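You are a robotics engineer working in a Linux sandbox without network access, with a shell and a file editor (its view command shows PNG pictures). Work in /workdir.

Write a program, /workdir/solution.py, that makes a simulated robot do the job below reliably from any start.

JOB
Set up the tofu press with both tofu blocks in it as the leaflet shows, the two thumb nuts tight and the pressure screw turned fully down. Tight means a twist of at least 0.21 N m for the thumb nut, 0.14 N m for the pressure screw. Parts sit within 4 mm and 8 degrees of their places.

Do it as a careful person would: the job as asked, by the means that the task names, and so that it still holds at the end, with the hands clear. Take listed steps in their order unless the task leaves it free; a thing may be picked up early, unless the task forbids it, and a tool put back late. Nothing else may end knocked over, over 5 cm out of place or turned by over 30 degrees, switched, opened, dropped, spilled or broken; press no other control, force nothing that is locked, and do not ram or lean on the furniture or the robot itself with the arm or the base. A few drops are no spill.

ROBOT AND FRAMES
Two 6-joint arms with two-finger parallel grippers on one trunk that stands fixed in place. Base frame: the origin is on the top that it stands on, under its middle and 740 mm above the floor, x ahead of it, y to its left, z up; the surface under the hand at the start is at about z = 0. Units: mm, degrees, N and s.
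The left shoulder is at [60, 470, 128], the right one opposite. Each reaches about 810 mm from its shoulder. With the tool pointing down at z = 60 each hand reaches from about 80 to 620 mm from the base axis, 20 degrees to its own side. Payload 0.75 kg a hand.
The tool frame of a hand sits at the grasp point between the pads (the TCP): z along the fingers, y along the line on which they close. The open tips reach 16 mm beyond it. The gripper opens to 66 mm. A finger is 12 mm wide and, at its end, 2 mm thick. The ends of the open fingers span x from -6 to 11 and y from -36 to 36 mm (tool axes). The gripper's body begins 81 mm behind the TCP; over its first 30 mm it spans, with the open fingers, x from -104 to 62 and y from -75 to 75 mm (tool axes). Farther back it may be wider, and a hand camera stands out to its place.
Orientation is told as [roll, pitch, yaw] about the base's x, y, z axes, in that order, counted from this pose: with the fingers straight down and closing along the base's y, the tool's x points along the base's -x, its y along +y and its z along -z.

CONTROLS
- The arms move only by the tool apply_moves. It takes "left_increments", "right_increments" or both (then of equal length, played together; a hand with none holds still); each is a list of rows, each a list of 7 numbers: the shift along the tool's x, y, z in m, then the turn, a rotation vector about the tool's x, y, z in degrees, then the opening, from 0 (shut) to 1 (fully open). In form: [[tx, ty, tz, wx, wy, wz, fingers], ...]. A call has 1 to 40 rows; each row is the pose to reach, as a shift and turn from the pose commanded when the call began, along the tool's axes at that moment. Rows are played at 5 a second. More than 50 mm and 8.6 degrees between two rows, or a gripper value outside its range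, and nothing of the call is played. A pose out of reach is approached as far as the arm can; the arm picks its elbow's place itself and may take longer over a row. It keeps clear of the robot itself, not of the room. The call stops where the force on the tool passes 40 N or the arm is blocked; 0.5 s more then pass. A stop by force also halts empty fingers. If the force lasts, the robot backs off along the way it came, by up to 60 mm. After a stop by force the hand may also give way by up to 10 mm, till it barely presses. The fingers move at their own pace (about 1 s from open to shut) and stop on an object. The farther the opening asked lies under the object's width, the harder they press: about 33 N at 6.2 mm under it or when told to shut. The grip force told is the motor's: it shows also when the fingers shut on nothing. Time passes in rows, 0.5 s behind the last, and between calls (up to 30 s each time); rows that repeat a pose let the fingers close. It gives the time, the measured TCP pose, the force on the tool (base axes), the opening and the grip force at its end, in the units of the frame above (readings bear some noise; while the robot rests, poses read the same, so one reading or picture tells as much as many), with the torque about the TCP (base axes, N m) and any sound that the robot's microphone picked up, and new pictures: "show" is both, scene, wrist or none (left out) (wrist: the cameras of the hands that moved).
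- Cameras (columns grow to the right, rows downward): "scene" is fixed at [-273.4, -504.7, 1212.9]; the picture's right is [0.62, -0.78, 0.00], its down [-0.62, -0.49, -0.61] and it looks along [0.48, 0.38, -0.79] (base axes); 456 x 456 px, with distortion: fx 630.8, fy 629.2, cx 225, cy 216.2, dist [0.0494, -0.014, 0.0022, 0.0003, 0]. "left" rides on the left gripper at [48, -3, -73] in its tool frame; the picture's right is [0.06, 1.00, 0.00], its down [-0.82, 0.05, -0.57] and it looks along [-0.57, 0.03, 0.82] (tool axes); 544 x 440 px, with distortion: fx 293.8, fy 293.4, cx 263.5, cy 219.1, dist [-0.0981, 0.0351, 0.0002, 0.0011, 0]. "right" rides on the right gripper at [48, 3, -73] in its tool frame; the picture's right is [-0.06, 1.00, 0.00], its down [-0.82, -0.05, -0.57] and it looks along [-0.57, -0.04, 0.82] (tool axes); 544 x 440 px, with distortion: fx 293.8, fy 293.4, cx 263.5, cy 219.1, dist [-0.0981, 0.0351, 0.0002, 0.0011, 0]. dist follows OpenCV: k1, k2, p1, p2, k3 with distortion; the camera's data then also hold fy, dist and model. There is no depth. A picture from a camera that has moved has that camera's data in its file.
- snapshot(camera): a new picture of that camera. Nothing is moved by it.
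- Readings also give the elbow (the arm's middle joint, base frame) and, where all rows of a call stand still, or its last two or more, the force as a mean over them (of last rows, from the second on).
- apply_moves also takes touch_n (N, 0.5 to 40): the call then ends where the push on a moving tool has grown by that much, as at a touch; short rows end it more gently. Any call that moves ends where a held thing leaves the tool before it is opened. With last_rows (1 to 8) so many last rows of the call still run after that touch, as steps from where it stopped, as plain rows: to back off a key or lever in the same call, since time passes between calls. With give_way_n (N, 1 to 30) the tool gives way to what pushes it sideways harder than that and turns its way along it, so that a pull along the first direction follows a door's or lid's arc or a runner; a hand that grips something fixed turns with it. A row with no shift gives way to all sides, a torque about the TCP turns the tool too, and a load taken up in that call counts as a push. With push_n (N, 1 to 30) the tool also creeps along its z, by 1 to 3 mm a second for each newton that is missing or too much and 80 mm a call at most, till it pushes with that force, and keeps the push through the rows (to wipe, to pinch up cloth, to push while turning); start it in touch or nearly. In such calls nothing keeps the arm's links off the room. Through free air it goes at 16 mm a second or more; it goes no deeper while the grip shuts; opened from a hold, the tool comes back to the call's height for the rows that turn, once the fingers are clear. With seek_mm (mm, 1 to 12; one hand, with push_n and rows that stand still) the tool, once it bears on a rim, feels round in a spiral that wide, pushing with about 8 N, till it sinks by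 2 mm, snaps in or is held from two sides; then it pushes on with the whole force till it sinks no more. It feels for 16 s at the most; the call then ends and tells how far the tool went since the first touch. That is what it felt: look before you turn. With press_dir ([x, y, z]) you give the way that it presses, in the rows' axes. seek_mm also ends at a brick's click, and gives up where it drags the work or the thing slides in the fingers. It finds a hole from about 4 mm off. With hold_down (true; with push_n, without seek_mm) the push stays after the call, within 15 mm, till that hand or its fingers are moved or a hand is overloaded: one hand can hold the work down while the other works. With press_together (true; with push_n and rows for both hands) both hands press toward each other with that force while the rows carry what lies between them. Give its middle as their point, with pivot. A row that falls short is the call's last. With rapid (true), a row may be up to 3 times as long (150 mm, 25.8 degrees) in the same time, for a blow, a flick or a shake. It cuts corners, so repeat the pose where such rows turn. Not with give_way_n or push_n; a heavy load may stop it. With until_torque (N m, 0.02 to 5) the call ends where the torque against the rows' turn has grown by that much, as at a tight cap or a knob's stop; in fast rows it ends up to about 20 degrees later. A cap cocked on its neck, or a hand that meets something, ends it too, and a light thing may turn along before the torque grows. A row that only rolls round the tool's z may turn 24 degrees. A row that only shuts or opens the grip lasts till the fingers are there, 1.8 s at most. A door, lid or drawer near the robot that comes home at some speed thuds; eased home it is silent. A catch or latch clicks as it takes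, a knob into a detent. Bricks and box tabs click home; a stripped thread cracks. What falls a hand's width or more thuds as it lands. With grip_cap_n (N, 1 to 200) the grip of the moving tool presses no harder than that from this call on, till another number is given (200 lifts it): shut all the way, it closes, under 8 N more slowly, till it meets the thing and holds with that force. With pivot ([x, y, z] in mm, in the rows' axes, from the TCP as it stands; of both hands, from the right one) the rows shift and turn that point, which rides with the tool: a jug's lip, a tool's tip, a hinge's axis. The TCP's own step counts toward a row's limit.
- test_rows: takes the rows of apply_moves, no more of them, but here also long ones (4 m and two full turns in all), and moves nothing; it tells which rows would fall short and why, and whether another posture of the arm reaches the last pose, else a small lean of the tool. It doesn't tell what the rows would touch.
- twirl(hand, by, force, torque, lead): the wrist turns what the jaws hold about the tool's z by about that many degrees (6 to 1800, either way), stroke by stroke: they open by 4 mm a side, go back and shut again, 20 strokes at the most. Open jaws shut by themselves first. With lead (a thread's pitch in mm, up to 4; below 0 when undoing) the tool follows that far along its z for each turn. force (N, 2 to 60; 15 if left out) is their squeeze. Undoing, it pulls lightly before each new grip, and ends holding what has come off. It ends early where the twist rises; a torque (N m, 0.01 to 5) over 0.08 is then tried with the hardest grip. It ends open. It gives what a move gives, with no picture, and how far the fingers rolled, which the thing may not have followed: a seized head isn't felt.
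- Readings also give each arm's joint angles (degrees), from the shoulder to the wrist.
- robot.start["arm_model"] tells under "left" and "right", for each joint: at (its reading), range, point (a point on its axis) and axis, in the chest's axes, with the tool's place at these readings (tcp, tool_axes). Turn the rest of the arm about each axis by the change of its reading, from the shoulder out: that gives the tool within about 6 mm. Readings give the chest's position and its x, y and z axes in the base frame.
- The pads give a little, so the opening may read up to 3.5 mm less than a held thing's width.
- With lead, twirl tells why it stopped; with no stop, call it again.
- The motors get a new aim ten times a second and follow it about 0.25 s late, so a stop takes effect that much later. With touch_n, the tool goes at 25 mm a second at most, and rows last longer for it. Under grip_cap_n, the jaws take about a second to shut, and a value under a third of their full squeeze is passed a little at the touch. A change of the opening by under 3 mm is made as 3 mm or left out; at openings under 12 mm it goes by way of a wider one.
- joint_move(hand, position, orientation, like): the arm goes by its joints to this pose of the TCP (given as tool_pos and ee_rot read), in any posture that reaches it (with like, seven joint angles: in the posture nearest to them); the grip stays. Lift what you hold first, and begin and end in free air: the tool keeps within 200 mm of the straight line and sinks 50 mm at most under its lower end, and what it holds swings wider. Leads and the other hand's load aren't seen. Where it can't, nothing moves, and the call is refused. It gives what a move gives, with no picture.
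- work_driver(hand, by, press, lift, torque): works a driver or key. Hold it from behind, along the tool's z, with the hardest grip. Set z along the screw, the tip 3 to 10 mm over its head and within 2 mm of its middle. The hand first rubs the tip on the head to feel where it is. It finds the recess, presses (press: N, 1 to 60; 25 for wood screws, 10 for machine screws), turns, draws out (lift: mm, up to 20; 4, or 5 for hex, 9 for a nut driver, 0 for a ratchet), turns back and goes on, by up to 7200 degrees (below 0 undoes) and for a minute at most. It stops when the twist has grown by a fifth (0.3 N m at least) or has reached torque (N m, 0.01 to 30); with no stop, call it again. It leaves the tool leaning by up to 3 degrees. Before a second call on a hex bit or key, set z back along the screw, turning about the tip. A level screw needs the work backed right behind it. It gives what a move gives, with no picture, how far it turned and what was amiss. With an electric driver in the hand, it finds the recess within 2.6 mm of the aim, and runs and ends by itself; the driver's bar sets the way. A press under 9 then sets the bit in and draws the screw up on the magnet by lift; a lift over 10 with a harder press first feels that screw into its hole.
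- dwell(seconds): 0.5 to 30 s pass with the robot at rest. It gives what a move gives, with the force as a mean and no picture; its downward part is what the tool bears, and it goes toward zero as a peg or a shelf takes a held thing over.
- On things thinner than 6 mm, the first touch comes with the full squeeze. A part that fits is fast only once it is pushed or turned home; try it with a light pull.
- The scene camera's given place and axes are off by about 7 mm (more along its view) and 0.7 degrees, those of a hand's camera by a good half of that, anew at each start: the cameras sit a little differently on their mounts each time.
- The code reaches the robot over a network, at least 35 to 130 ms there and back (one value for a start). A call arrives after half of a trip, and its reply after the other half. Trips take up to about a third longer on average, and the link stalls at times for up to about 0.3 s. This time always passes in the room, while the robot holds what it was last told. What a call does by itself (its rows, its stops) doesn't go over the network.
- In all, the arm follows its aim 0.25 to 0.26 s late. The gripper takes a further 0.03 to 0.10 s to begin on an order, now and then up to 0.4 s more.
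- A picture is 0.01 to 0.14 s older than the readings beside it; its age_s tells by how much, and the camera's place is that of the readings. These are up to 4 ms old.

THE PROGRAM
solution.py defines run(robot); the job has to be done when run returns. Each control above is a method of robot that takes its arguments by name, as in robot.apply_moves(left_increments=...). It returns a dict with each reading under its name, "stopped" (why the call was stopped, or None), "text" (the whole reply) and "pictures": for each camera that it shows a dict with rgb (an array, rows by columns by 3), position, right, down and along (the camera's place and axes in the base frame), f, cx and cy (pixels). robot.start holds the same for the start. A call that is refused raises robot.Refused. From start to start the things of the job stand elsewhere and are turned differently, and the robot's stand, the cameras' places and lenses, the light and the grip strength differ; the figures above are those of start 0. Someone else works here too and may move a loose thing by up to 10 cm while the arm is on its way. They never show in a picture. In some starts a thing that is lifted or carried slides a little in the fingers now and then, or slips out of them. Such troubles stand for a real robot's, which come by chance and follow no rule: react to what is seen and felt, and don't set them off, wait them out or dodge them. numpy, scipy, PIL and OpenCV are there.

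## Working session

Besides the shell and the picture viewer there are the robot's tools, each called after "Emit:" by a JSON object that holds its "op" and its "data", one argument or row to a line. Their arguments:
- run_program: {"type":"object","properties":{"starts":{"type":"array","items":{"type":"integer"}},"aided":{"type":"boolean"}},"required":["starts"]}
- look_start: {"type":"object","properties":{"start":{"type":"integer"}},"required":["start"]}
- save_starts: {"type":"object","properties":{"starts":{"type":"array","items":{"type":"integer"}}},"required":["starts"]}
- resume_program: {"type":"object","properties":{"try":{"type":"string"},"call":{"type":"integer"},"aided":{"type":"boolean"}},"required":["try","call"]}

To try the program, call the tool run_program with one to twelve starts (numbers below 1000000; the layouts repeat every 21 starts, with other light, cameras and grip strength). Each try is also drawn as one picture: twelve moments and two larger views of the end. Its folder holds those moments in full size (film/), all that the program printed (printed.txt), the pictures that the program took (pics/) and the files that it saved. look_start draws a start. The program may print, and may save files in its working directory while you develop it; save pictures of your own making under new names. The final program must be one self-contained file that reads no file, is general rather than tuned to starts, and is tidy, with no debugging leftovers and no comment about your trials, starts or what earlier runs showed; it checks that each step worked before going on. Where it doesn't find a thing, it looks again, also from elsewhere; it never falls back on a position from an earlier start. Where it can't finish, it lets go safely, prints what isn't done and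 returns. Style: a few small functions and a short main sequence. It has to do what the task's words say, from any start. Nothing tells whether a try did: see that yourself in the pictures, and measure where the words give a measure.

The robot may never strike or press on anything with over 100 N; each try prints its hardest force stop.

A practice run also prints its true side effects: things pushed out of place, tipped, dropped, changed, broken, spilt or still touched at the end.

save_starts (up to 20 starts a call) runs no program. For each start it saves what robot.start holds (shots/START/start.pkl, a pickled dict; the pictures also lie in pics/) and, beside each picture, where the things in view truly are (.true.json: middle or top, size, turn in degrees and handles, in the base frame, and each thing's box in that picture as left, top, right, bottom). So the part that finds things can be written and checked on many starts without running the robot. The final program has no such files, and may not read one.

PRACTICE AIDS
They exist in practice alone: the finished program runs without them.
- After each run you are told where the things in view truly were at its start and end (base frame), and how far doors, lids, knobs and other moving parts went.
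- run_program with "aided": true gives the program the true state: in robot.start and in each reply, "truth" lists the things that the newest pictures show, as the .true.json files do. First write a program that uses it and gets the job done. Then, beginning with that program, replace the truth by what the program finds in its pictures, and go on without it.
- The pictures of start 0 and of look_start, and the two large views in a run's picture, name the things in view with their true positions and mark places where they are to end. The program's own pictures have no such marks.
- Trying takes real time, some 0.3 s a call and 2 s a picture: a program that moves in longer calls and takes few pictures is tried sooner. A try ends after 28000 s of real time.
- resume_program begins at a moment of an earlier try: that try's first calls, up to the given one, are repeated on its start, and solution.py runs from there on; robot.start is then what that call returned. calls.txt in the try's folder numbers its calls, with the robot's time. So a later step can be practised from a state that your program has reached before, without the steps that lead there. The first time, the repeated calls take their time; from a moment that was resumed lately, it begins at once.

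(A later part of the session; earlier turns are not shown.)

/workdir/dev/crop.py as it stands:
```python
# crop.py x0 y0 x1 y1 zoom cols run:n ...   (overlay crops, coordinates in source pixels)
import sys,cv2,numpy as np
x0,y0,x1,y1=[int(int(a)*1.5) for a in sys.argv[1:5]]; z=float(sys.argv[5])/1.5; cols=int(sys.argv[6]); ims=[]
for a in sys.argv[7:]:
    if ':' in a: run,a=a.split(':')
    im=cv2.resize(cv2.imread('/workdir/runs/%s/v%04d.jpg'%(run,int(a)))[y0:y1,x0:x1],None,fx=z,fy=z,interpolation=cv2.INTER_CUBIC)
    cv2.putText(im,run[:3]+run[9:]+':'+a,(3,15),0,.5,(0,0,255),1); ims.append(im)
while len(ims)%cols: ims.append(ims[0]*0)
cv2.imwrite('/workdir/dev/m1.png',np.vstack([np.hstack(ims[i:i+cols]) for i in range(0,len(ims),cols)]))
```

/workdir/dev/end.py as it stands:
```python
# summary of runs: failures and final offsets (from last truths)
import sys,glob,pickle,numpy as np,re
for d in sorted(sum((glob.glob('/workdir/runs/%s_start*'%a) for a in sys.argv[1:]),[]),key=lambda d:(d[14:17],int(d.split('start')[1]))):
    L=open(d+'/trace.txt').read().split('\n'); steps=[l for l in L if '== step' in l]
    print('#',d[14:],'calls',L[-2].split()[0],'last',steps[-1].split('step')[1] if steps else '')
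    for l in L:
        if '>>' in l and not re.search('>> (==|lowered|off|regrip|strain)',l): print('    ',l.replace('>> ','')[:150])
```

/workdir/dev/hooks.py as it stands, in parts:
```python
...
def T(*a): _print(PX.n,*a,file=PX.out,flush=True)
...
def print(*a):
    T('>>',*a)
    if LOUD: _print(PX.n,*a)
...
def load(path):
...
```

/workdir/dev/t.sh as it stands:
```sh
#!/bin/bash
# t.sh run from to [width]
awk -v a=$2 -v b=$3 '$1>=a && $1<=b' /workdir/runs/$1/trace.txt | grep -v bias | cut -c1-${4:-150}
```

Emit:
{"op": "run_program", "data": {
  "starts": [96,99,100,101,102,103,95,111,46,42],
  "aided": true
}}

```text
start 96: the program ran to its end; ended at 1196 s after 854 calls; force stops 0; side effects: none; picture: runs/046_start96/film.png
truly, at the start (base frame, mm): tofu press base middle [315.0, 93.0, 71.0], turned -58.0 degrees; drip pan middle [261.0, 399.0, 14.0], turned -89.0 degrees; tofu mold middle [364.0, 401.0, 35.0], turned -89.0 degrees; tofu block middle [471.0, 412.0, 24.0], turned -53.0 degrees; tofu block middle [395.0, 306.0, 24.0], turned -87.0 degrees; pressing plate middle [259.0, -215.0, 19.0], turned -89.0 degrees; cross bar middle [329.0, -214.0, 12.0], turned -89.0 degrees; nylon washer middle [426.0, -143.0, 15.0], turned -89.0 degrees; nylon washer middle [426.0, -203.0, 15.0], turned -89.0 degrees; thumb nut middle [482.0, -166.0, 12.0], turned -27.0 degrees; thumb nut middle [484.0, -241.0, 12.0], turned -36.0 degrees; pressure screw middle [483.0, -95.0, 24.0], turned 172.0 degrees; beige prep tray middle [362.0, -214.0, 15.0], turned -89.0 degrees; blue prep tray middle [356.0, 391.0, 6.0], turned -89.0 degrees; tofu press leaflet middle [641.0, 139.0, 133.0], turned -90.0 degrees
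truly, at the end (base frame, mm): tofu press base middle [229.0, -29.0, 71.0], turned -6.0 degrees; drip pan middle [229.0, -30.0, 32.0], turned 175.0 degrees; tofu mold middle [230.0, -30.0, 57.0], turned -6.0 degrees; tofu block middle [256.0, -33.0, 54.0], turned 174.0 degrees; tofu block middle [204.0, -27.0, 54.0], turned -6.0 degrees; pressing plate middle [231.0, -30.0, 89.0], turned -6.0 degrees; cross bar middle [229.0, -30.0, 120.0], turned 174.0 degrees; nylon washer middle [138.0, -20.0, 130.0], turned -19.0 degrees; thumb nut middle [320.0, -38.0, 140.0], turned -64.0 degrees; thumb nut middle [137.0, -20.0, 140.0], turned -152.0 degrees; pressure screw middle [229.0, -30.0, 133.0], turned -76.0 degrees; blue prep tray middle [356.0, 391.0, 6.0], turned -89.0 degrees; napkin middle [322.0, 614.0, 17.0], its own corners [[263.0, 677.0, 1.0], [244.0, 537.0, 1.0], [401.0, 548.0, 1.0], [384.0, 694.0, 1.0]], 25% lying open; beige prep tray middle [362.0, -225.0, 15.0], turned -88.0 degrees
last step 11 pressure screw calls 854

start 99: the program ran to its end; ended at 1172 s after 821 calls; force stops 0; side effects: none; picture: runs/046_start99/film.png
truly, at the start (base frame, mm): tofu press base middle [312.0, 59.0, 71.0], turned -17.0 degrees; drip pan middle [221.0, 310.0, 14.0], turned -90.0 degrees; tofu mold middle [337.0, 274.0, 35.0], turned 89.0 degrees; tofu block middle [419.0, 355.0, 24.0], turned -90.0 degrees; tofu block middle [419.0, 265.0, 24.0], turned -90.0 degrees; pressing plate middle [213.0, -300.0, 19.0], turned -90.0 degrees; cross bar middle [283.0, -300.0, 12.0], turned -90.0 degrees; nylon washer middle [381.0, -230.0, 15.0], turned -90.0 degrees; nylon washer middle [381.0, -290.0, 15.0], turned -90.0 degrees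; thumb nut middle [445.0, -211.0, 12.0], turned -116.0 degrees; pressure screw middle [166.0, -201.0, 24.0], turned 143.0 degrees; blue prep tray middle [316.0, 300.0, 6.0], turned -90.0 degrees; beige prep tray middle [316.0, -300.0, 15.0], turned -90.0 degrees; tofu press leaflet middle [586.0, 0.0, 133.0], turned -90.0 degrees; napkin middle [272.0, 514.0, 17.0], its own corners [[213.0, 577.0, 1.0], [194.0, 437.0, 1.0], [351.0, 448.0, 1.0], [334.0, 594.0, 1.0]], 25% lying open
truly, at the end (base frame, mm): tofu press base middle [242.0, -26.0, 71.0], turned -8.0 degrees; drip pan middle [242.0, -26.0, 32.0], turned -8.0 degrees; tofu mold middle [242.0, -26.0, 57.0], turned 172.0 degrees; tofu block middle [217.0, -23.0, 54.0], turned -8.0 degrees; tofu block middle [267.0, -30.0, 54.0], turned 172.0 degrees; pressing plate middle [241.0, -26.0, 89.0], turned -8.0 degrees; cross bar middle [243.0, -25.0, 120.0], turned 172.0 degrees; thumb nut middle [333.0, -39.0, 140.0], turned -126.0 degrees; thumb nut middle [151.0, -13.0, 140.0], turned 143.0 degrees; pressure screw middle [243.0, -25.0, 133.0], turned 168.0 degrees; napkin middle [272.0, 514.0, 17.0], its own corners [[213.0, 577.0, 1.0], [194.0, 437.0, 1.0], [351.0, 448.0, 1.0], [334.0, 594.0, 1.0]], 25% lying open; blue prep tray middle [316.0, 300.0, 6.0], turned -90.0 degrees; beige prep tray middle [316.0, -300.0, 15.0], turned -90.0 degrees
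last step 11 pressure screw calls 821

start 100: the program ran to its end; ended at 1245 s after 856 calls; force stops 0; side effects: none; picture: runs/046_start100/film.png
truly, at the start (base frame, mm): tofu press base middle [324.0, 73.0, 71.0], turned -172.0 degrees; drip pan middle [264.0, 332.0, 14.0], turned -91.0 degrees; tofu mold middle [367.0, 330.0, 35.0], turned -91.0 degrees; tofu block middle [462.0, 373.0, 24.0], turned -91.0 degrees; tofu block middle [461.0, 283.0, 24.0], turned -91.0 degrees; pressing plate middle [263.0, -250.0, 19.0], turned -90.0 degrees; cross bar middle [333.0, -250.0, 12.0], turned -90.0 degrees; nylon washer middle [431.0, -180.0, 15.0], turned -90.0 degrees; nylon washer middle [431.0, -240.0, 15.0], turned -90.0 degrees; thumb nut middle [484.0, -180.0, 12.0], turned -90.0 degrees; thumb nut middle [236.0, -153.0, 12.0], turned -98.0 degrees; pressure screw middle [457.0, -379.0, 24.0], turned -96.0 degrees; blue prep tray middle [358.0, 320.0, 6.0], turned -91.0 degrees; beige prep tray middle [366.0, -250.0, 15.0], turned -90.0 degrees; tofu press leaflet middle [642.0, 64.0, 133.0], turned -89.0 degrees; napkin middle [322.0, 564.0, 17.0], its own corners [[263.0, 627.0, 1.0], [244.0, 487.0, 1.0], [401.0, 498.0, 1.0], [384.0, 644.0, 1.0]], 25% lying open
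truly, at the end (base frame, mm): tofu press base middle [243.0, -21.0, 71.0], turned 172.0 degrees; drip pan middle [242.0, -21.0, 32.0], turned -8.0 degrees; tofu mold middle [241.0, -20.0, 57.0], turned -8.0 degrees; tofu block middle [215.0, -16.0, 54.0], turned -9.0 degrees; tofu block middle [266.0, -24.0, 54.0], turned 171.0 degrees; pressing plate middle [241.0, -19.0, 89.0], turned -9.0 degrees; cross bar middle [242.0, -20.0, 120.0], turned 171.0 degrees; thumb nut middle [334.0, -34.0, 140.0], turned -148.0 degrees; thumb nut middle [152.0, -7.0, 140.0], turned -46.0 degrees; pressure screw middle [242.0, -20.0, 133.0], turned -43.0 degrees; napkin middle [322.0, 564.0, 17.0], its own corners [[263.0, 627.0, 1.0], [244.0, 487.0, 1.0], [401.0, 498.0, 1.0], [384.0, 644.0, 1.0]], 25% lying open; blue prep tray middle [358.0, 320.0, 6.0], turned -91.0 degrees; beige prep tray middle [366.0, -250.0, 15.0], turned -90.0 degrees
last step 11 pressure screw calls 856

start 101: the program ran to its end; ended at 1286 s after 893 calls; force stops 0; side effects: none; picture: runs/046_start101/film.png
truly, at the start (base frame, mm): tofu press base middle [349.0, 15.0, 71.0], turned -136.0 degrees; drip pan middle [252.0, 301.0, 14.0], turned -88.0 degrees; tofu mold middle [355.0, 305.0, 35.0], turned -88.0 degrees; tofu block middle [452.0, 315.0, 24.0], turned 168.0 degrees; tofu block middle [446.0, 227.0, 24.0], turned -28.0 degrees; pressing plate middle [261.0, -291.0, 19.0], turned -92.0 degrees; cross bar middle [331.0, -293.0, 12.0], turned -92.0 degrees; nylon washer middle [431.0, -227.0, 15.0], turned -92.0 degrees; nylon washer middle [429.0, -287.0, 15.0], turned -92.0 degrees; thumb nut middle [490.0, -206.0, 12.0], turned -11.0 degrees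; thumb nut middle [482.0, -289.0, 12.0], turned -92.0 degrees; pressure screw middle [495.0, -349.0, 24.0], turned -20.0 degrees; beige prep tray middle [364.0, -294.0, 15.0], turned -92.0 degrees; blue prep tray middle [348.0, 295.0, 6.0], turned -88.0 degrees; tofu press leaflet middle [636.0, 0.0, 133.0], turned -90.0 degrees
truly, at the end (base frame, mm): tofu press base middle [238.0, -30.0, 71.0], turned 176.0 degrees; drip pan middle [239.0, -31.0, 32.0], turned -4.0 degrees; tofu mold middle [240.0, -32.0, 57.0], turned -4.0 degrees; tofu block middle [215.0, -31.0, 54.0], turned 176.0 degrees; tofu block middle [266.0, -33.0, 54.0], turned 176.0 degrees; pressing plate middle [240.0, -32.0, 89.0], turned -4.0 degrees; cross bar middle [239.0, -30.0, 120.0], turned 176.0 degrees; thumb nut middle [330.0, -37.0, 140.0], turned -22.0 degrees; thumb nut middle [147.0, -23.0, 140.0], turned -129.0 degrees; pressure screw middle [239.0, -30.0, 133.0], turned -40.0 degrees; napkin middle [322.0, 514.0, 17.0], its own corners [[263.0, 577.0, 1.0], [244.0, 437.0, 1.0], [401.0, 448.0, 1.0], [384.0, 594.0, 1.0]], 25% lying open; blue prep tray middle [348.0, 295.0, 6.0], turned -88.0 degrees; beige prep tray middle [364.0, -294.0, 15.0], turned -92.0 degrees; bamboo peg middle [247.0, 775.0, 52.0], turned -90.0 degrees; bamboo peg middle [203.0, 775.0, 52.0], turned -90.0 degrees; bamboo peg middle [159.0, 775.0, 52.0], turned -90.0 degrees
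last step 11 pressure screw calls 893

start 102: the program ran to its end; ended at 1201 s after 842 calls; force stops 0; side effects: none; picture: runs/046_start102/film.png
truly, at the start (base frame, mm): tofu press base middle [295.0, 59.0, 71.0], turned 158.0 degrees; drip pan middle [247.0, 314.0, 14.0], turned -90.0 degrees; tofu mold middle [350.0, 314.0, 35.0], turned -90.0 degrees; tofu block middle [448.0, 309.0, 24.0], turned 80.0 degrees; tofu block middle [440.0, 234.0, 24.0], turned -87.0 degrees; pressing plate middle [258.0, -300.0, 19.0], turned -92.0 degrees; cross bar middle [328.0, -303.0, 12.0], turned -92.0 degrees; nylon washer middle [428.0, -237.0, 15.0], turned -92.0 degrees; nylon washer middle [426.0, -296.0, 15.0], turned -92.0 degrees; thumb nut middle [379.0, -206.0, 12.0], turned -17.0 degrees; thumb nut middle [495.0, -395.0, 12.0], turned -29.0 degrees; pressure screw middle [473.0, -316.0, 24.0], turned -122.0 degrees; beige prep tray middle [361.0, -304.0, 15.0], turned -92.0 degrees; blue prep tray middle [342.0, 304.0, 6.0], turned -90.0 degrees; tofu press leaflet middle [642.0, 17.0, 133.0], turned -89.0 degrees; napkin middle [322.0, 514.0, 17.0], its own corners [[263.0, 577.0, 1.0], [244.0, 437.0, 1.0], [401.0, 448.0, 1.0], [384.0, 594.0, 1.0]], 25% lying open
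truly, at the end (base frame, mm): tofu press base middle [238.0, -32.0, 71.0], turned 170.0 degrees; drip pan middle [238.0, -32.0, 32.0], turned -11.0 degrees; tofu mold middle [239.0, -32.0, 57.0], turned -10.0 degrees; tofu block middle [265.0, -39.0, 54.0], turned -10.0 degrees; tofu block middle [213.0, -26.0, 54.0], turned -11.0 degrees; pressing plate middle [239.0, -32.0, 89.0], turned -10.0 degrees; cross bar middle [238.0, -31.0, 120.0], turned 170.0 degrees; thumb nut middle [329.0, -48.0, 140.0], turned 37.0 degrees; thumb nut middle [147.0, -15.0, 140.0], turned 23.0 degrees; pressure screw middle [238.0, -31.0, 133.0], turned -32.0 degrees; blue prep tray middle [342.0, 304.0, 6.0], turned -90.0 degrees; beige prep tray middle [361.0, -304.0, 15.0], turned -92.0 degrees
last step 11 pressure screw calls 842

start 103: the program ran to its end; ended at 1221 s after 846 calls; force stops 0; side effects: none; picture: runs/046_start103/film.png
truly, at the start (base frame, mm): tofu press base middle [334.0, -3.0, 71.0], turned -89.0 degrees; drip pan middle [249.0, 301.0, 14.0], turned -91.0 degrees; tofu mold middle [352.0, 299.0, 35.0], turned -91.0 degrees; tofu block middle [466.0, 351.0, 24.0], turned 163.0 degrees; tofu block middle [446.0, 238.0, 24.0], turned -88.0 degrees; pressing plate middle [253.0, -248.0, 19.0], turned -82.0 degrees; cross bar middle [335.0, -300.0, 12.0], turned -90.0 degrees; nylon washer middle [433.0, -230.0, 15.0], turned -90.0 degrees; nylon washer middle [433.0, -290.0, 15.0], turned -90.0 degrees; thumb nut middle [486.0, -230.0, 12.0], turned -90.0 degrees; thumb nut middle [389.0, -265.0, 12.0], turned 68.0 degrees; pressure screw middle [283.0, -367.0, 24.0], turned 89.0 degrees; beige prep tray middle [368.0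, -300.0, 15.0], turned -90.0 degrees; blue prep tray middle [344.0, 289.0, 6.0], turned -91.0 degrees; tofu press leaflet middle [644.0, 30.0, 133.0], turned -88.0 degrees; napkin middle [322.0, 514.0, 17.0], its own corners [[263.0, 577.0, 1.0], [244.0, 437.0, 1.0], [401.0, 448.0, 1.0], [384.0, 594.0, 1.0]], 25% lying open
truly, at the end (base frame, mm): tofu press base middle [250.0, -30.0, 71.0], turned -13.0 degrees; drip pan middle [249.0, -31.0, 32.0], turned -13.0 degrees; tofu mold middle [251.0, -31.0, 57.0], turned -14.0 degrees; tofu block middle [226.0, -25.0, 54.0], turned 165.0 degrees; tofu block middle [276.0, -37.0, 54.0], turned 166.0 degrees; pressing plate middle [251.0, -31.0, 89.0], turned -14.0 degrees; cross bar middle [250.0, -30.0, 120.0], turned 166.0 degrees; thumb nut middle [160.0, -9.0, 140.0], turned -138.0 degrees; thumb nut middle [339.0, -51.0, 140.0], turned 109.0 degrees; pressure screw middle [250.0, -30.0, 133.0], turned -135.0 degrees; napkin middle [322.0, 514.0, 17.0], its own corners [[263.0, 577.0, 1.0], [244.0, 437.0, 1.0], [401.0, 448.0, 1.0], [384.0, 594.0, 1.0]], 25% lying open; blue prep tray middle [344.0, 289.0, 6.0], turned -91.0 degrees; beige prep tray middle [369.0, -301.0, 15.0], turned -90.0 degrees
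last step 11 pressure screw calls 846

start 95: the program ran to its end; ended at 1272 s after 852 calls; force stops 0; side effects: none; picture: runs/046_start95/film.png
truly, at the start (base frame, mm): tofu press base middle [341.0, -15.0, 71.0], turned -40.0 degrees; drip pan middle [261.0, 309.0, 14.0], turned -94.0 degrees; tofu mold middle [364.0, 302.0, 35.0], turned -94.0 degrees; tofu block middle [481.0, 349.0, 24.0], turned 179.0 degrees; tofu block middle [455.0, 250.0, 24.0], turned -94.0 degrees; pressing plate middle [263.0, -300.0, 19.0], turned -90.0 degrees; cross bar middle [343.0, -293.0, 12.0], turned -88.0 degrees; nylon washer middle [431.0, -230.0, 15.0], turned -90.0 degrees; nylon washer middle [431.0, -290.0, 15.0], turned -90.0 degrees; thumb nut middle [230.0, -392.0, 12.0], turned -138.0 degrees; thumb nut middle [494.0, -400.0, 12.0], turned -51.0 degrees; pressure screw middle [404.0, -358.0, 33.0], turned -124.0 degrees; beige prep tray middle [366.0, -300.0, 15.0], turned -90.0 degrees; blue prep tray middle [355.0, 292.0, 6.0], turned -94.0 degrees; tofu press leaflet middle [643.0, -32.0, 133.0], turned -89.0 degrees
truly, at the end (base frame, mm): tofu press base middle [225.0, -27.0, 71.0], turned -6.0 degrees; drip pan middle [224.0, -27.0, 32.0], turned -6.0 degrees; tofu mold middle [224.0, -31.0, 57.0], turned -6.0 degrees; tofu block middle [249.0, -31.0, 54.0], turned 174.0 degrees; tofu block middle [199.0, -28.0, 54.0], turned -6.0 degrees; pressing plate middle [225.0, -31.0, 89.0], turned -6.0 degrees; cross bar middle [225.0, -26.0, 120.0], turned 174.0 degrees; napkin middle [322.0, 514.0, 17.0], its own corners [[263.0, 577.0, 1.0], [244.0, 437.0, 1.0], [401.0, 448.0, 1.0], [384.0, 594.0, 1.0]], 25% lying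 open; blue prep tray middle [355.0, 292.0, 6.0], turned -94.0 degrees; beige prep tray middle [366.0, -300.0, 15.0], turned -90.0 degrees; bamboo peg middle [247.0, 775.0, 52.0], turned -90.0 degrees; bamboo peg middle [203.0, 775.0, 52.0], turned -90.0 degrees; bamboo peg middle [159.0, 775.0, 52.0], turned -90.0 degrees; bamboo peg middle [115.0, 775.0, 52.0], turned -90.0 degrees; chopstick cup middle [336.0, 798.0, 50.0], turned -90.0 degrees; bamboo peg middle [247.0, 820.0, 52.0], turned -90.0 degrees
last step 11 pressure screw calls 852

start 111: the program ran to its end; ended at 1176 s after 811 calls; force stops 0; side effects: none; picture: runs/046_start111/film.png
truly, at the start (base frame, mm): tofu press base middle [330.0, -4.0, 71.0], turned -20.0 degrees; drip pan middle [271.0, 360.0, 14.0], turned -90.0 degrees; tofu mold middle [374.0, 360.0, 35.0], turned -90.0 degrees; tofu block middle [455.0, 370.0, 24.0], turned 9.0 degrees; tofu block middle [476.0, 277.0, 24.0], turned -105.0 degrees; pressing plate middle [258.0, -254.0, 19.0], turned -87.0 degrees; cross bar middle [328.0, -251.0, 12.0], turned -87.0 degrees; nylon washer middle [423.0, -177.0, 15.0], turned -87.0 degrees; nylon washer middle [425.0, -237.0, 15.0], turned -87.0 degrees; thumb nut middle [475.0, -175.0, 12.0], turned -87.0 degrees; thumb nut middle [469.0, -254.0, 12.0], turned 92.0 degrees; pressure screw middle [563.0, -227.0, 14.0], turned 137.0 degrees; beige prep tray middle [361.0, -250.0, 15.0], turned -87.0 degrees; blue prep tray middle [366.0, 350.0, 6.0], turned -90.0 degrees; tofu press leaflet middle [636.0, 63.0, 133.0], turned -90.0 degrees
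truly, at the end (base frame, mm): tofu press base middle [239.0, -19.0, 71.0], turned -5.0 degrees; drip pan middle [239.0, -20.0, 32.0], turned -5.0 degrees; tofu mold middle [238.0, -19.0, 57.0], turned -5.0 degrees; tofu block middle [263.0, -21.0, 54.0], turned -5.0 degrees; tofu block middle [213.0, -18.0, 54.0], turned -5.0 degrees; pressing plate middle [239.0, -20.0, 89.0], turned -5.0 degrees; cross bar middle [238.0, -19.0, 120.0], turned 175.0 degrees; nylon washer middle [147.0, -11.0, 130.0], turned -25.0 degrees; nylon washer middle [330.0, -28.0, 130.0], turned -5.0 degrees; thumb nut middle [331.0, -27.0, 140.0], turned -142.0 degrees; thumb nut middle [147.0, -11.0, 140.0], turned 52.0 degrees; pressure screw middle [238.0, -19.0, 133.0], turned 90.0 degrees; blue prep tray middle [366.0, 350.0, 6.0], turned -90.0 degrees; napkin middle [322.0, 564.0, 17.0], its own corners [[263.0, 627.0, 1.0], [244.0, 487.0, 1.0], [401.0, 498.0, 1.0], [384.0, 644.0, 1.0]], 25% lying open; beige prep tray middle [361.0, -250.0, 15.0], turned -87.0 degrees
last step 11 pressure screw calls 811

start 46: the program ran to its end; ended at 1210 s after 860 calls; force stops 0; side effects: none; picture: runs/046_start46/film.png
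truly, at the start (base frame, mm): tofu press base middle [324.0, 9.0, 71.0], turned -61.0 degrees; drip pan middle [221.0, 310.0, 14.0], turned -90.0 degrees; tofu mold middle [324.0, 310.0, 35.0], turned -90.0 degrees; tofu block middle [419.0, 355.0, 24.0], turned -90.0 degrees; tofu block middle [418.0, 226.0, 24.0], turned -29.0 degrees; pressing plate middle [213.0, -300.0, 19.0], turned -90.0 degrees; cross bar middle [283.0, -300.0, 12.0], turned -90.0 degrees; nylon washer middle [381.0, -230.0, 15.0], turned -90.0 degrees; nylon washer middle [381.0, -290.0, 15.0], turned -90.0 degrees; thumb nut middle [341.0, -397.0, 12.0], turned 34.0 degrees; thumb nut middle [433.0, -253.0, 12.0], turned -44.0 degrees; pressure screw middle [437.0, -358.0, 24.0], turned 73.0 degrees; beige prep tray middle [316.0, -300.0, 15.0], turned -90.0 degrees; tofu press leaflet middle [587.0, 45.0, 133.0], turned -90.0 degrees; blue prep tray middle [316.0, 300.0, 6.0], turned -90.0 degrees
truly, at the end (base frame, mm): tofu press base middle [228.0, -27.0, 71.0], turned -7.0 degrees; drip pan middle [227.0, -27.0, 32.0], turned -7.0 degrees; tofu mold middle [228.0, -27.0, 57.0], turned -7.0 degrees; tofu block middle [255.0, -30.0, 54.0], turned 173.0 degrees; tofu block middle [203.0, -23.0, 54.0], turned -7.0 degrees; pressing plate middle [228.0, -26.0, 89.0], turned -7.0 degrees; cross bar middle [228.0, -27.0, 120.0], turned 173.0 degrees; nylon washer middle [137.0, -16.0, 130.0], turned -33.0 degrees; nylon washer middle [319.0, -38.0, 130.0], turned -13.0 degrees; thumb nut middle [319.0, -38.0, 140.0], turned 91.0 degrees; thumb nut middle [137.0, -16.0, 140.0], turned 31.0 degrees; pressure screw middle [228.0, -27.0, 133.0], turned 155.0 degrees; napkin middle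 [272.0, 514.0, 17.0], its own corners [[213.0, 577.0, 1.0], [194.0, 437.0, 1.0], [351.0, 448.0, 1.0], [334.0, 594.0, 1.0]], 25% lying open; beige prep tray middle [316.0, -300.0, 15.0], turned -90.0 degrees; blue prep tray middle [316.0, 300.0, 6.0], turned -90.0 degrees; chopstick cup middle [286.0, 798.0, 50.0], turned -90.0 degrees
last step 11 pressure screw calls 860

start 42: the program ran to its end; ended at 1218 s after 847 calls; force stops 0; side effects: none; picture: runs/046_start42/film.png
truly, at the start (base frame, mm): tofu press base middle [290.0, 47.0, 71.0], turned -14.0 degrees; drip pan middle [257.0, 359.0, 14.0], turned 81.0 degrees; tofu mold middle [366.0, 327.0, 35.0], turned -90.0 degrees; tofu block middle [461.0, 372.0, 24.0], turned -90.0 degrees; tofu block middle [471.0, 295.0, 24.0], turned -139.0 degrees; pressing plate middle [263.0, -250.0, 19.0], turned -90.0 degrees; cross bar middle [333.0, -250.0, 12.0], turned -90.0 degrees; nylon washer middle [431.0, -180.0, 15.0], turned -90.0 degrees; nylon washer middle [431.0, -240.0, 15.0], turned -90.0 degrees; thumb nut middle [497.0, -170.0, 12.0], turned 57.0 degrees; thumb nut middle [385.0, -218.0, 12.0], turned 11.0 degrees; pressure screw middle [513.0, -337.0, 24.0], turned 29.0 degrees; blue prep tray middle [358.0, 317.0, 6.0], turned -90.0 degrees; beige prep tray middle [366.0, -250.0, 15.0], turned -90.0 degrees; tofu press leaflet middle [641.0, -15.0, 133.0], turned -91.0 degrees
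truly, at the end (base frame, mm): tofu press base middle [243.0, -21.0, 71.0], turned -7.0 degrees; drip pan middle [243.0, -21.0, 32.0], turned -7.0 degrees; tofu mold middle [244.0, -21.0, 57.0], turned -6.0 degrees; tofu block middle [270.0, -23.0, 54.0], turned 174.0 degrees; tofu block middle [218.0, -18.0, 54.0], turned -6.0 degrees; pressing plate middle [244.0, -20.0, 89.0], turned -6.0 degrees; cross bar middle [243.0, -21.0, 120.0], turned 174.0 degrees; nylon washer middle [335.0, -31.0, 130.0], turned 3.0 degrees; nylon washer middle [152.0, -11.0, 130.0], turned -37.0 degrees; thumb nut middle [152.0, -11.0, 140.0], turned 26.0 degrees; thumb nut middle [335.0, -32.0, 140.0], turned 59.0 degrees; pressure screw middle [243.0, -21.0, 133.0], turned -160.0 degrees; napkin middle [322.0, 564.0, 17.0], its own corners [[263.0, 627.0, 1.0], [244.0, 487.0, 1.0], [401.0, 498.0, 1.0], [384.0, 644.0, 1.0]], 25% lying open; blue prep tray middle [358.0, 317.0, 6.0], turned -90.0 degrees; beige prep tray middle [366.0, -250.0, 15.0], turned -90.0 degrees
last step 11 pressure screw calls 847
```

```bash
cd /workdir; python3 dev/end.py 046; ls runs/046_start95 | grep -v "^[lv]0"; cat runs/046_start95/printed.txt | head; grep ">> off\|>> strain\|== " runs/046_start95/trace.txt | cut -c1-100
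```

```text
# 046_start42 calls 847 last  11 pressure screw
     175 second tofu block: the tofu block is no longer there
# 046_start46 calls 860 last  11 pressure screw
# 046_start95 calls 852 last  11 pressure screw
# 046_start96 calls 854 last  11 pressure screw
# 046_start99 calls 821 last  11 pressure screw
# 046_start100 calls 856 last  11 pressure screw
# 046_start101 calls 893 last  11 pressure screw
     184 second tofu block: the left arm was stopped: stopped in row 6 (left hand): the held thing left the tool; the commanded pose is now the measured on
# 046_start102 calls 842 last  11 pressure screw
# 046_start103 calls 846 last  11 pressure screw
# 046_start111 calls 811 last  11 pressure screw
     492 second nut: the thumb nut is no longer there
calls.txt
ck0.pkl
ck1.pkl
ck10.pkl
ck11.pkl
ck2.pkl
ck3.pkl
ck4.pkl
ck5.pkl
ck6.pkl
ck7.pkl
ck8.pkl
ck9.pkl
ck99.pkl
film
film.png
pics
printed.txt
solution.py
trace.txt
last step 11 pressure screw calls 852
0 >> == step 0 base
49 >> == step 1 drip pan
87 >> off drip pan [ 0.3  0.4  0.4 -0.1  0.2  0.1]
87 >> == step 2 mold
126 >> off mold [ 0.2  0.3  0.5  0.3 -0.  -0.3]
126 >> == step 3 first tofu block
169 >> off tofu block [-0.3 -0.1 -0.1  0.  -0.  -0.1]
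169 >> == step 4 second tofu block
213 >> off tofu block [ 0.7 -2.6 -0.3  0.   0.   0.2]
213 >> == step 5 pressing plate
261 >> off pressing plate [-0.7 -0.1  0.1  0.  -0.   0.1]
261 >> == step 6 cross bar
300 >> off cross bar [ 0.3 -0.1  1.1  0.   0.1 -0. ]
300 >> == step 7 first washer
338 >> off washer [-0.9  0.2  0.4  0.  -0.   0. ]
338 >> == step 8 second washer
373 >> off washer [-0.2 -0.3  0.5  0.  -0.1 -0. ]
373 >> == step 9 first nut
515 >> strain 0.41
519 >> off thumb nut [-0.2  0.1 -0.2 -0.   0.  -1. ]
519 >> == step 10 second nut
690 >> strain 0.4
694 >> off thumb nut [-0.3 -0.4  0.2 -0.  -0.   2.3]
694 >> == step 11 pressure screw
844 >> strain 0.5
848 >> off pressure screw [ 1.  -0.5  0.2  0.  -0.   0. ]
848 >> == end
```

View /workdir/runs/046_start95/film.png

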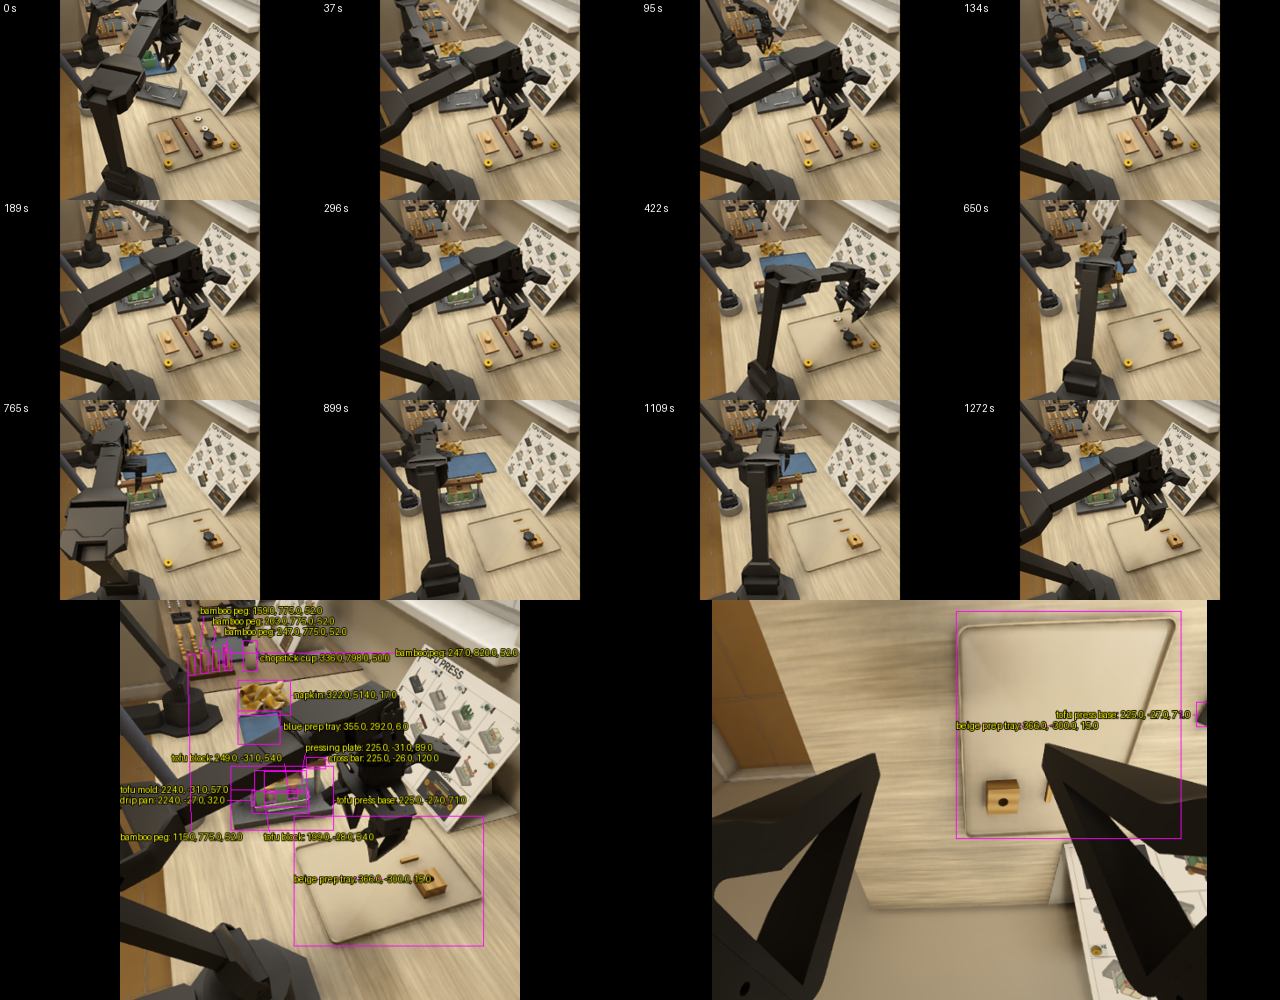

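```bash
cd /workdir && cat > dev/moldoff.py <<'E'
import sys,glob,pickle,numpy as np
for d in sorted(sum((glob.glob('/workdir/runs/%s_start*'%a) for a in sys.argv[1:]),[])):
    last=None; out=[]
    steps={int(l.split()[0]):l.split()[4] for l in open(d+'/trace.txt') if '== step' in l}
    for f in sorted(glob.glob(d+'/l*.pkl')):
        o=pickle.load(open(f,'rb')); T={t['name']:t for t in o['truth']}
        if 'tofu mold' in T and 'tofu press base' in T and T['tofu mold']['centre'][2]<60 and T['tofu mold']['centre'][2]>50:
            b,m=T['tofu press base'],T['tofu mold']; a=np.radians((b['yaw']+90)%180-90); v=np.subtract(m['centre'],b['centre'])[:2]
            v=np.array([v[0]*np.cos(a)+v[1]*np.sin(a),-v[0]*np.sin(a)+v[1]*np.cos(a)])
            if last is None or np.linalg.norm(v-last)>1.6:
                out.append('%d(s%s):%.1f,%.1f'%(o['n'],[s for k,s in steps.items() if k<o['n']][-1],*v)); last=v
    print(d[14:],*out,'| end %.1f,%.1f'%tuple(v) if out else '')
E
python3 dev/moldoff.py 046 045 043
```

```text
043_start0 121(s2):0.0,0.0 249(s4):-4.0,2.0 | end -4.0,2.0
043_start1 134(s2):1.0,-1.0 | end 1.0,0.0
043_start10 143(s2):1.0,-1.0 | end 1.0,-2.0
043_start11 128(s2):0.0,0.0 | end 0.0,0.0
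043_start13 127(s2):0.0,1.0 735(s10):2.0,1.0 | end 1.0,1.0
043_start2 125(s2):-1.0,2.0 | end -1.1,3.0
043_start4 128(s2):0.0,-1.0 580(s9):-0.1,1.0 | end -0.1,1.0
043_start5 120(s2):0.0,-1.0 | end -1.0,-1.0
043_start6 106(s2):0.0,0.0 245(s4):0.0,-2.0 | end 0.0,-2.0
043_start7 124(s2):0.0,0.0 | end 1.0,-0.1
043_start8 122(s2):0.0,0.0 674(s10):0.7,2.1 | end 0.7,2.1
043_start9 122(s2):0.0,0.0 | end 0.0,0.0
045_start14 133(s2):0.0,0.0 | end 0.0,0.0
045_start26 125(s2):0.0,0.0 | end 0.1,-1.0
045_start30 164(s2):1.0,0.1 | end 0.8,1.1
045_start34 135(s2):0.0,0.0 | end 0.0,0.0
045_start42 138(s2):1.0,-1.0 | end 1.1,-0.8
045_start46 115(s2):2.1,-0.8 | end 2.1,-0.7
045_start70 127(s2):0.1,-2.0 | end -0.8,-2.1
045_start74 122(s2):0.0,-1.0 222(s4):2.1,-3.9 | end 3.2,-4.9
045_start90 103(s2):0.1,-1.0 | end 0.1,-1.0
045_start94 125(s2):-1.0,-1.0 478(s9):1.0,0.1 | end 1.1,-0.9
046_start100 125(s2):0.0,0.0 216(s4):-2.0,0.9 | end -2.1,0.7
046_start101 121(s2):1.0,-1.0 | end 2.1,-1.9
046_start102 139(s2):0.0,0.0 | end 1.0,0.2
046_start103 146(s2):-0.1,1.0 238(s4):2.0,0.1 725(s11):1.4,-1.7 | end 1.2,-0.7
046_start111 98(s2):-0.9,-1.1 | end -1.0,-0.1
046_start42 119(s2):0.0,0.0 | end 1.0,0.1
046_start46 119(s2):1.1,-0.9 571(s10):-0.1,1.0 | end 0.0,0.0
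046_start95 121(s2):0.0,0.0 208(s4):-0.9,-2.0 213(s4):-0.8,-4.0 | end -0.6,-4.1
046_start96 141(s2):0.1,-1.0 487(s9):2.1,-0.8 | end 1.1,-0.9
046_start99 113(s2):0.0,0.0 | end 0.0,0.0
```

```bash
cd /workdir && dev/t.sh 046_start95 187 214 150; python3 dev/crop.py 100 0 720 600 .8 4 046_start95:190 046_start95:196 046_start95:208 046_start95:213
```

```text
187 test every row is in reach
188 apply l [252.  -16.8 168.2] F [-4.2 11.7 -4.5] M -0.04 op 46.4 4.7 
189    obs base True r0.69 s0.92/157 shift [ 0.  -0.1 -0.  -0.   0.  -0. ] at [234.6 -17.   -0.2]
189    obs mold True r0.72 s0.83/116 r0.67 s0.67/137 r0.77 s0.88/115 shift [ 0.2 -0.   0.1 -0.   0.1 -0. ] at [233.5 -17.   26.6]
189    obs tofu block True r0.63 s0.81/53 r0.64 s0.90/52 shift [ 0.  -0.1 -0.  -0.2 -0.3  0.1] at [261.1 -18.5 129.1]
190 apply l [248.4 -17.  146.1] F [  5.3 -12.2   1.1] M -0.01 op 46.4 3.9 
191 apply l [248.6 -16.7 145.4] F [ 1.3 -6.1 -0.4] M 0.02 op 46.4 4.3 
192 apply l [249.5 -15.5 137.4] F [  3.8 -11.4   0.6] M -0.02 op 46.4 4.4 
193 apply l [249.8 -14.6 132.8] F [  4.7 -11.6   0.5] M -0.04 op 46.4 4.4 
193    glide True [-1.  -1.4  0.8] [-0.5 -0.3  0. ]
193 >> lowered tofu block 60 [ 1.   1.4 59.2] [ 0.5 -0.3 -0. ]
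194    obs base True r0.74 s0.88/170 r0.74 s0.88/171 shift [-0.2  0.  -0.   0.  -0.  -0. ] at [234.1 -16.8  -0.2]
194    obs mold True r0.72 s0.85/169 r0.70 s0.68/189 r0.78 s0.93/168 shift [ 0.5  0.   0.3 -0.  -0.1  0.1] at [233.3 -17.   26.9]
194    obs tofu block True r0.76 s0.99/52 shift [ 0.   0.1  0.1  0.1 -0.2  0. ] at [259.3 -16.5  93.5]
195 apply l [249.4 -16.9 132.7] F [ 2.2 -5.6  0.6] M 0.02 op 46.4 4.3 
196 apply l [248.5 -16.4 129.4] F [ 1.7 -3.6  0.5] M 0.02 op 46.4 4.2 
197 apply l [248.1 -15.2 121.4] F [ 1.6 -2.1  0.8] M 0.05 op 46.4 4.3 
197    glide True [ 1.  -0.4  0.2] [-0.1  0.2  0. ]
197 >> lowered tofu block 48 [-1.   0.4 47.8] [ 0.1  0.2 -0. ]
198 apply l [249.9 -15.9 116.8] F [ 0.1 -1.4  0.5] M 0.03 op 46.4 4.6 
199 apply l [249.8 -15.9 112.3] F [ 1.  -0.8  1.6] M -0.01 op 46.4 3.9 
200 apply l [248.5 -14.  107.5] F [ 1.3 -3.1  0.2] M 0.03 op 46.4 4.0 
201 apply l [248.4 -14.5  99.1] F [ 1.6 -5.1  0.5] M 0.02 op 46.4 4.1 
202 apply l [249.1 -15.8  98.4] F [ 1.  -0.9  0.6] M -0.01 op 46.4 4.0 
203 apply l [248.5 -14.9  91.7] F [-0.2 -0.2  0.6] M -0.02 op 46.4 4.2 
204 apply l [248.8 -15.6  90.2] F [ 0.9 -0.3  1.8] M 0.03 op 46.4 4.0 
205 apply l [249.2 -16.7  87.8] F [ 0.9 -0.5  6.2] M -0.1 op 46.4 4.3 
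205    glide False [-0.5  1.8 -6.2] [ 0.5 -0.1  0.1]
206 apply l [249.1 -15.9  87.2] F [ 0.8 -2.9  0.2] M 0.01 op 46.4 5.0 
207 apply l [249.1 -15.7  87. ] F [ 0.5 -3.8  0.6] M 0.05 op 46.4 4.0 
207 >> lowered tofu block 8 [ 0.4 -0.7 13.4] [-0.2 -0.1 -0.1]
208    obs tofu block True r0.56 s0.65/29 r0.65 s0.74/29 r0.58 s0.60/49 r0.63 s0.91/25 shift [-0.9  0.8  0.6  1.3  0.6 -0.6] at [259.7 -19.1  48.6]
209 apply l [249.5 -15.3  87.3] F [ 0.6 -1.3  2.6] M -0.05 op 58.9 0.1 
210 apply l [249.6 -15.3  87.2] F [ 0.7 -0.5  1.7] M -0.06 op 58.9 0.0 
211 apply l [250.  -13.7 126.9] F [-1.1  0.6 -3.1] M 0.05 op 59.3 0.0 
212 apply l [250.8 -14.  129.4] F [-1.2  1.9 -2.7] M -0.02 op 66.1 0.0 
213    obs base True r0.77 s0.88/209 r0.75 s0.88/209 shift [-0.1  0.3 -0.  -0.  -0.  -0.1] at [234.2 -17.1  -0.2]
213    obs mold True r0.58 s0.60/336 r0.57 s0.63/341 r0.76 s0.87/322 shift [-0.   4.2  0.1 -0.1  0.1  0.1] at [233.2 -21.5  27. ]
213    obs tofu block True r0.74 s0.79/42 r0.76 s0.88/41 shift [ 0.7 -2.6 -0.3  0.   0.   0.2] at [258.6 -19.9  34.8]
213 >> off tofu block [ 0.7 -2.6 -0.3  0.   0.   0.2]
213 >> == step 5 pressing plate
214 apply l [257.8 420.5 259.2] F [ 1.9 -1.3  2.5] M -0.02 op 66.1 0.0 [ WARN:0@0.012] global loadsave.cpp:275 findDecoder imread_('/workdir/runs/046_start95/v0190.jpg'): can't open/read file: check file path/integrity
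Traceback (most recent call last):
  File "/workdir/dev/crop.py", line 6, in <module>
    im=cv2.resize(cv2.imread('/workdir/runs/%s/v%04d.jpg'%(run,int(a)))[y0:y1,x0:x1],None,fx=z,fy=z,interpolation=cv2.INTER_CUBIC)
                  ~~~~~~~~~~~~~~~~~~~~~~~~~~~~~~~~~~~~~~~~~~~~~~~~~~~~~^^^^^^^^^^^^^
TypeError: 'NoneType' object is not subscriptable
```

View /workdir/dev/m1.png

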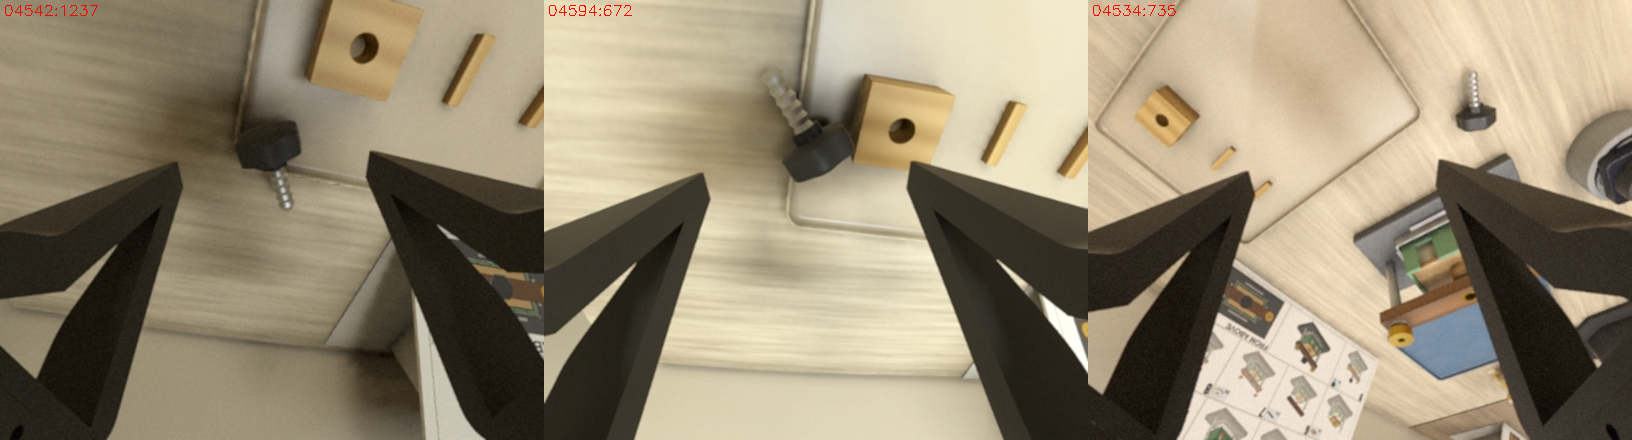

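```bash
cd /workdir && python3 dev/crop.py 100 0 720 600 1 3 046_start95:194 046_start95:208 046_start95:213; for r in runs/046_start*; do echo $r $(grep "lowered tofu block 8" $r/trace.txt | cut -d' ' -f7- | tr '\n' '|') $(grep -B3 "lowered tofu block 8" $r/trace.txt | grep -o "glide [TF]"); done; grep -h "lowered tofu block 8" runs/043_start0/trace.txt
```

```text
runs/046_start100 [-0.2 0.6 8.1] [-0.2 -0.1 -0. ]|[-0.1 0.6 7.3] [ 0.1 -0.3 -0. ]| glide T glide T
runs/046_start101 [ 0.7 -0.7 7.7] [-0.1 -0.6 -0. ]|[-0.4 -0.3 8.2] [-0.3 0.1 -0.1]| glide T glide T
runs/046_start102 [-0.5 0.2 6. ] [ 0.6 0.3 -0.1]|[ 0.5 -2. 6.3] [ 0.4 0.1 -0.1]| glide T glide T
runs/046_start103 [-0.2 0.1 7.1] [-0. -0.2 0. ]|[ 0.8 -1.9 8.7] [ 0.4 0.7 -0.1]| glide T glide T
runs/046_start111 [-0.1 -0.3 6.7] [-0.1 0. -0.1]|[-0.2 0.2 9. ] [ 0.2 -0.2 0. ]| glide T glide T
runs/046_start42 [-0.1 -0.3 6.5] [-0.3 0.1 -0.2]|[0.2 0.1 8.1] [-0.2 0.7 -0.1]| glide T glide T
runs/046_start46 [-0.1 0.2 8.2] [ 0. -0.2 0.1]|[ 0. -0.4 9. ] [ 0. 0.5 -0.1]| glide T glide T
runs/046_start95 [-0.2 -0.1 8.7] [-0.3 -0.1 -0. ]|[ 0.4 -0.7 13.4] [-0.2 -0.1 -0.1]| glide T glide F
runs/046_start96 [-0.3 0.2 8.1] [ 0.2 -0.2 0.1]|[ 0.3 -0.1 9.4] [-0.1 0.3 0. ]| glide T glide T
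runs/046_start99 [-0.7 0.7 7.1] [ 0.2 -0.2 -0. ]|[-0. -0.8 8.9] [-0. 0.4 -0. ]| glide T glide T
158 >> lowered tofu block 8 [0.5 0.2 8.1] [ 0.2 -0.   0.1]
201 >> lowered tofu block 8 [-0.1  0.8  7. ] [0.1 0.3 0.1]
```

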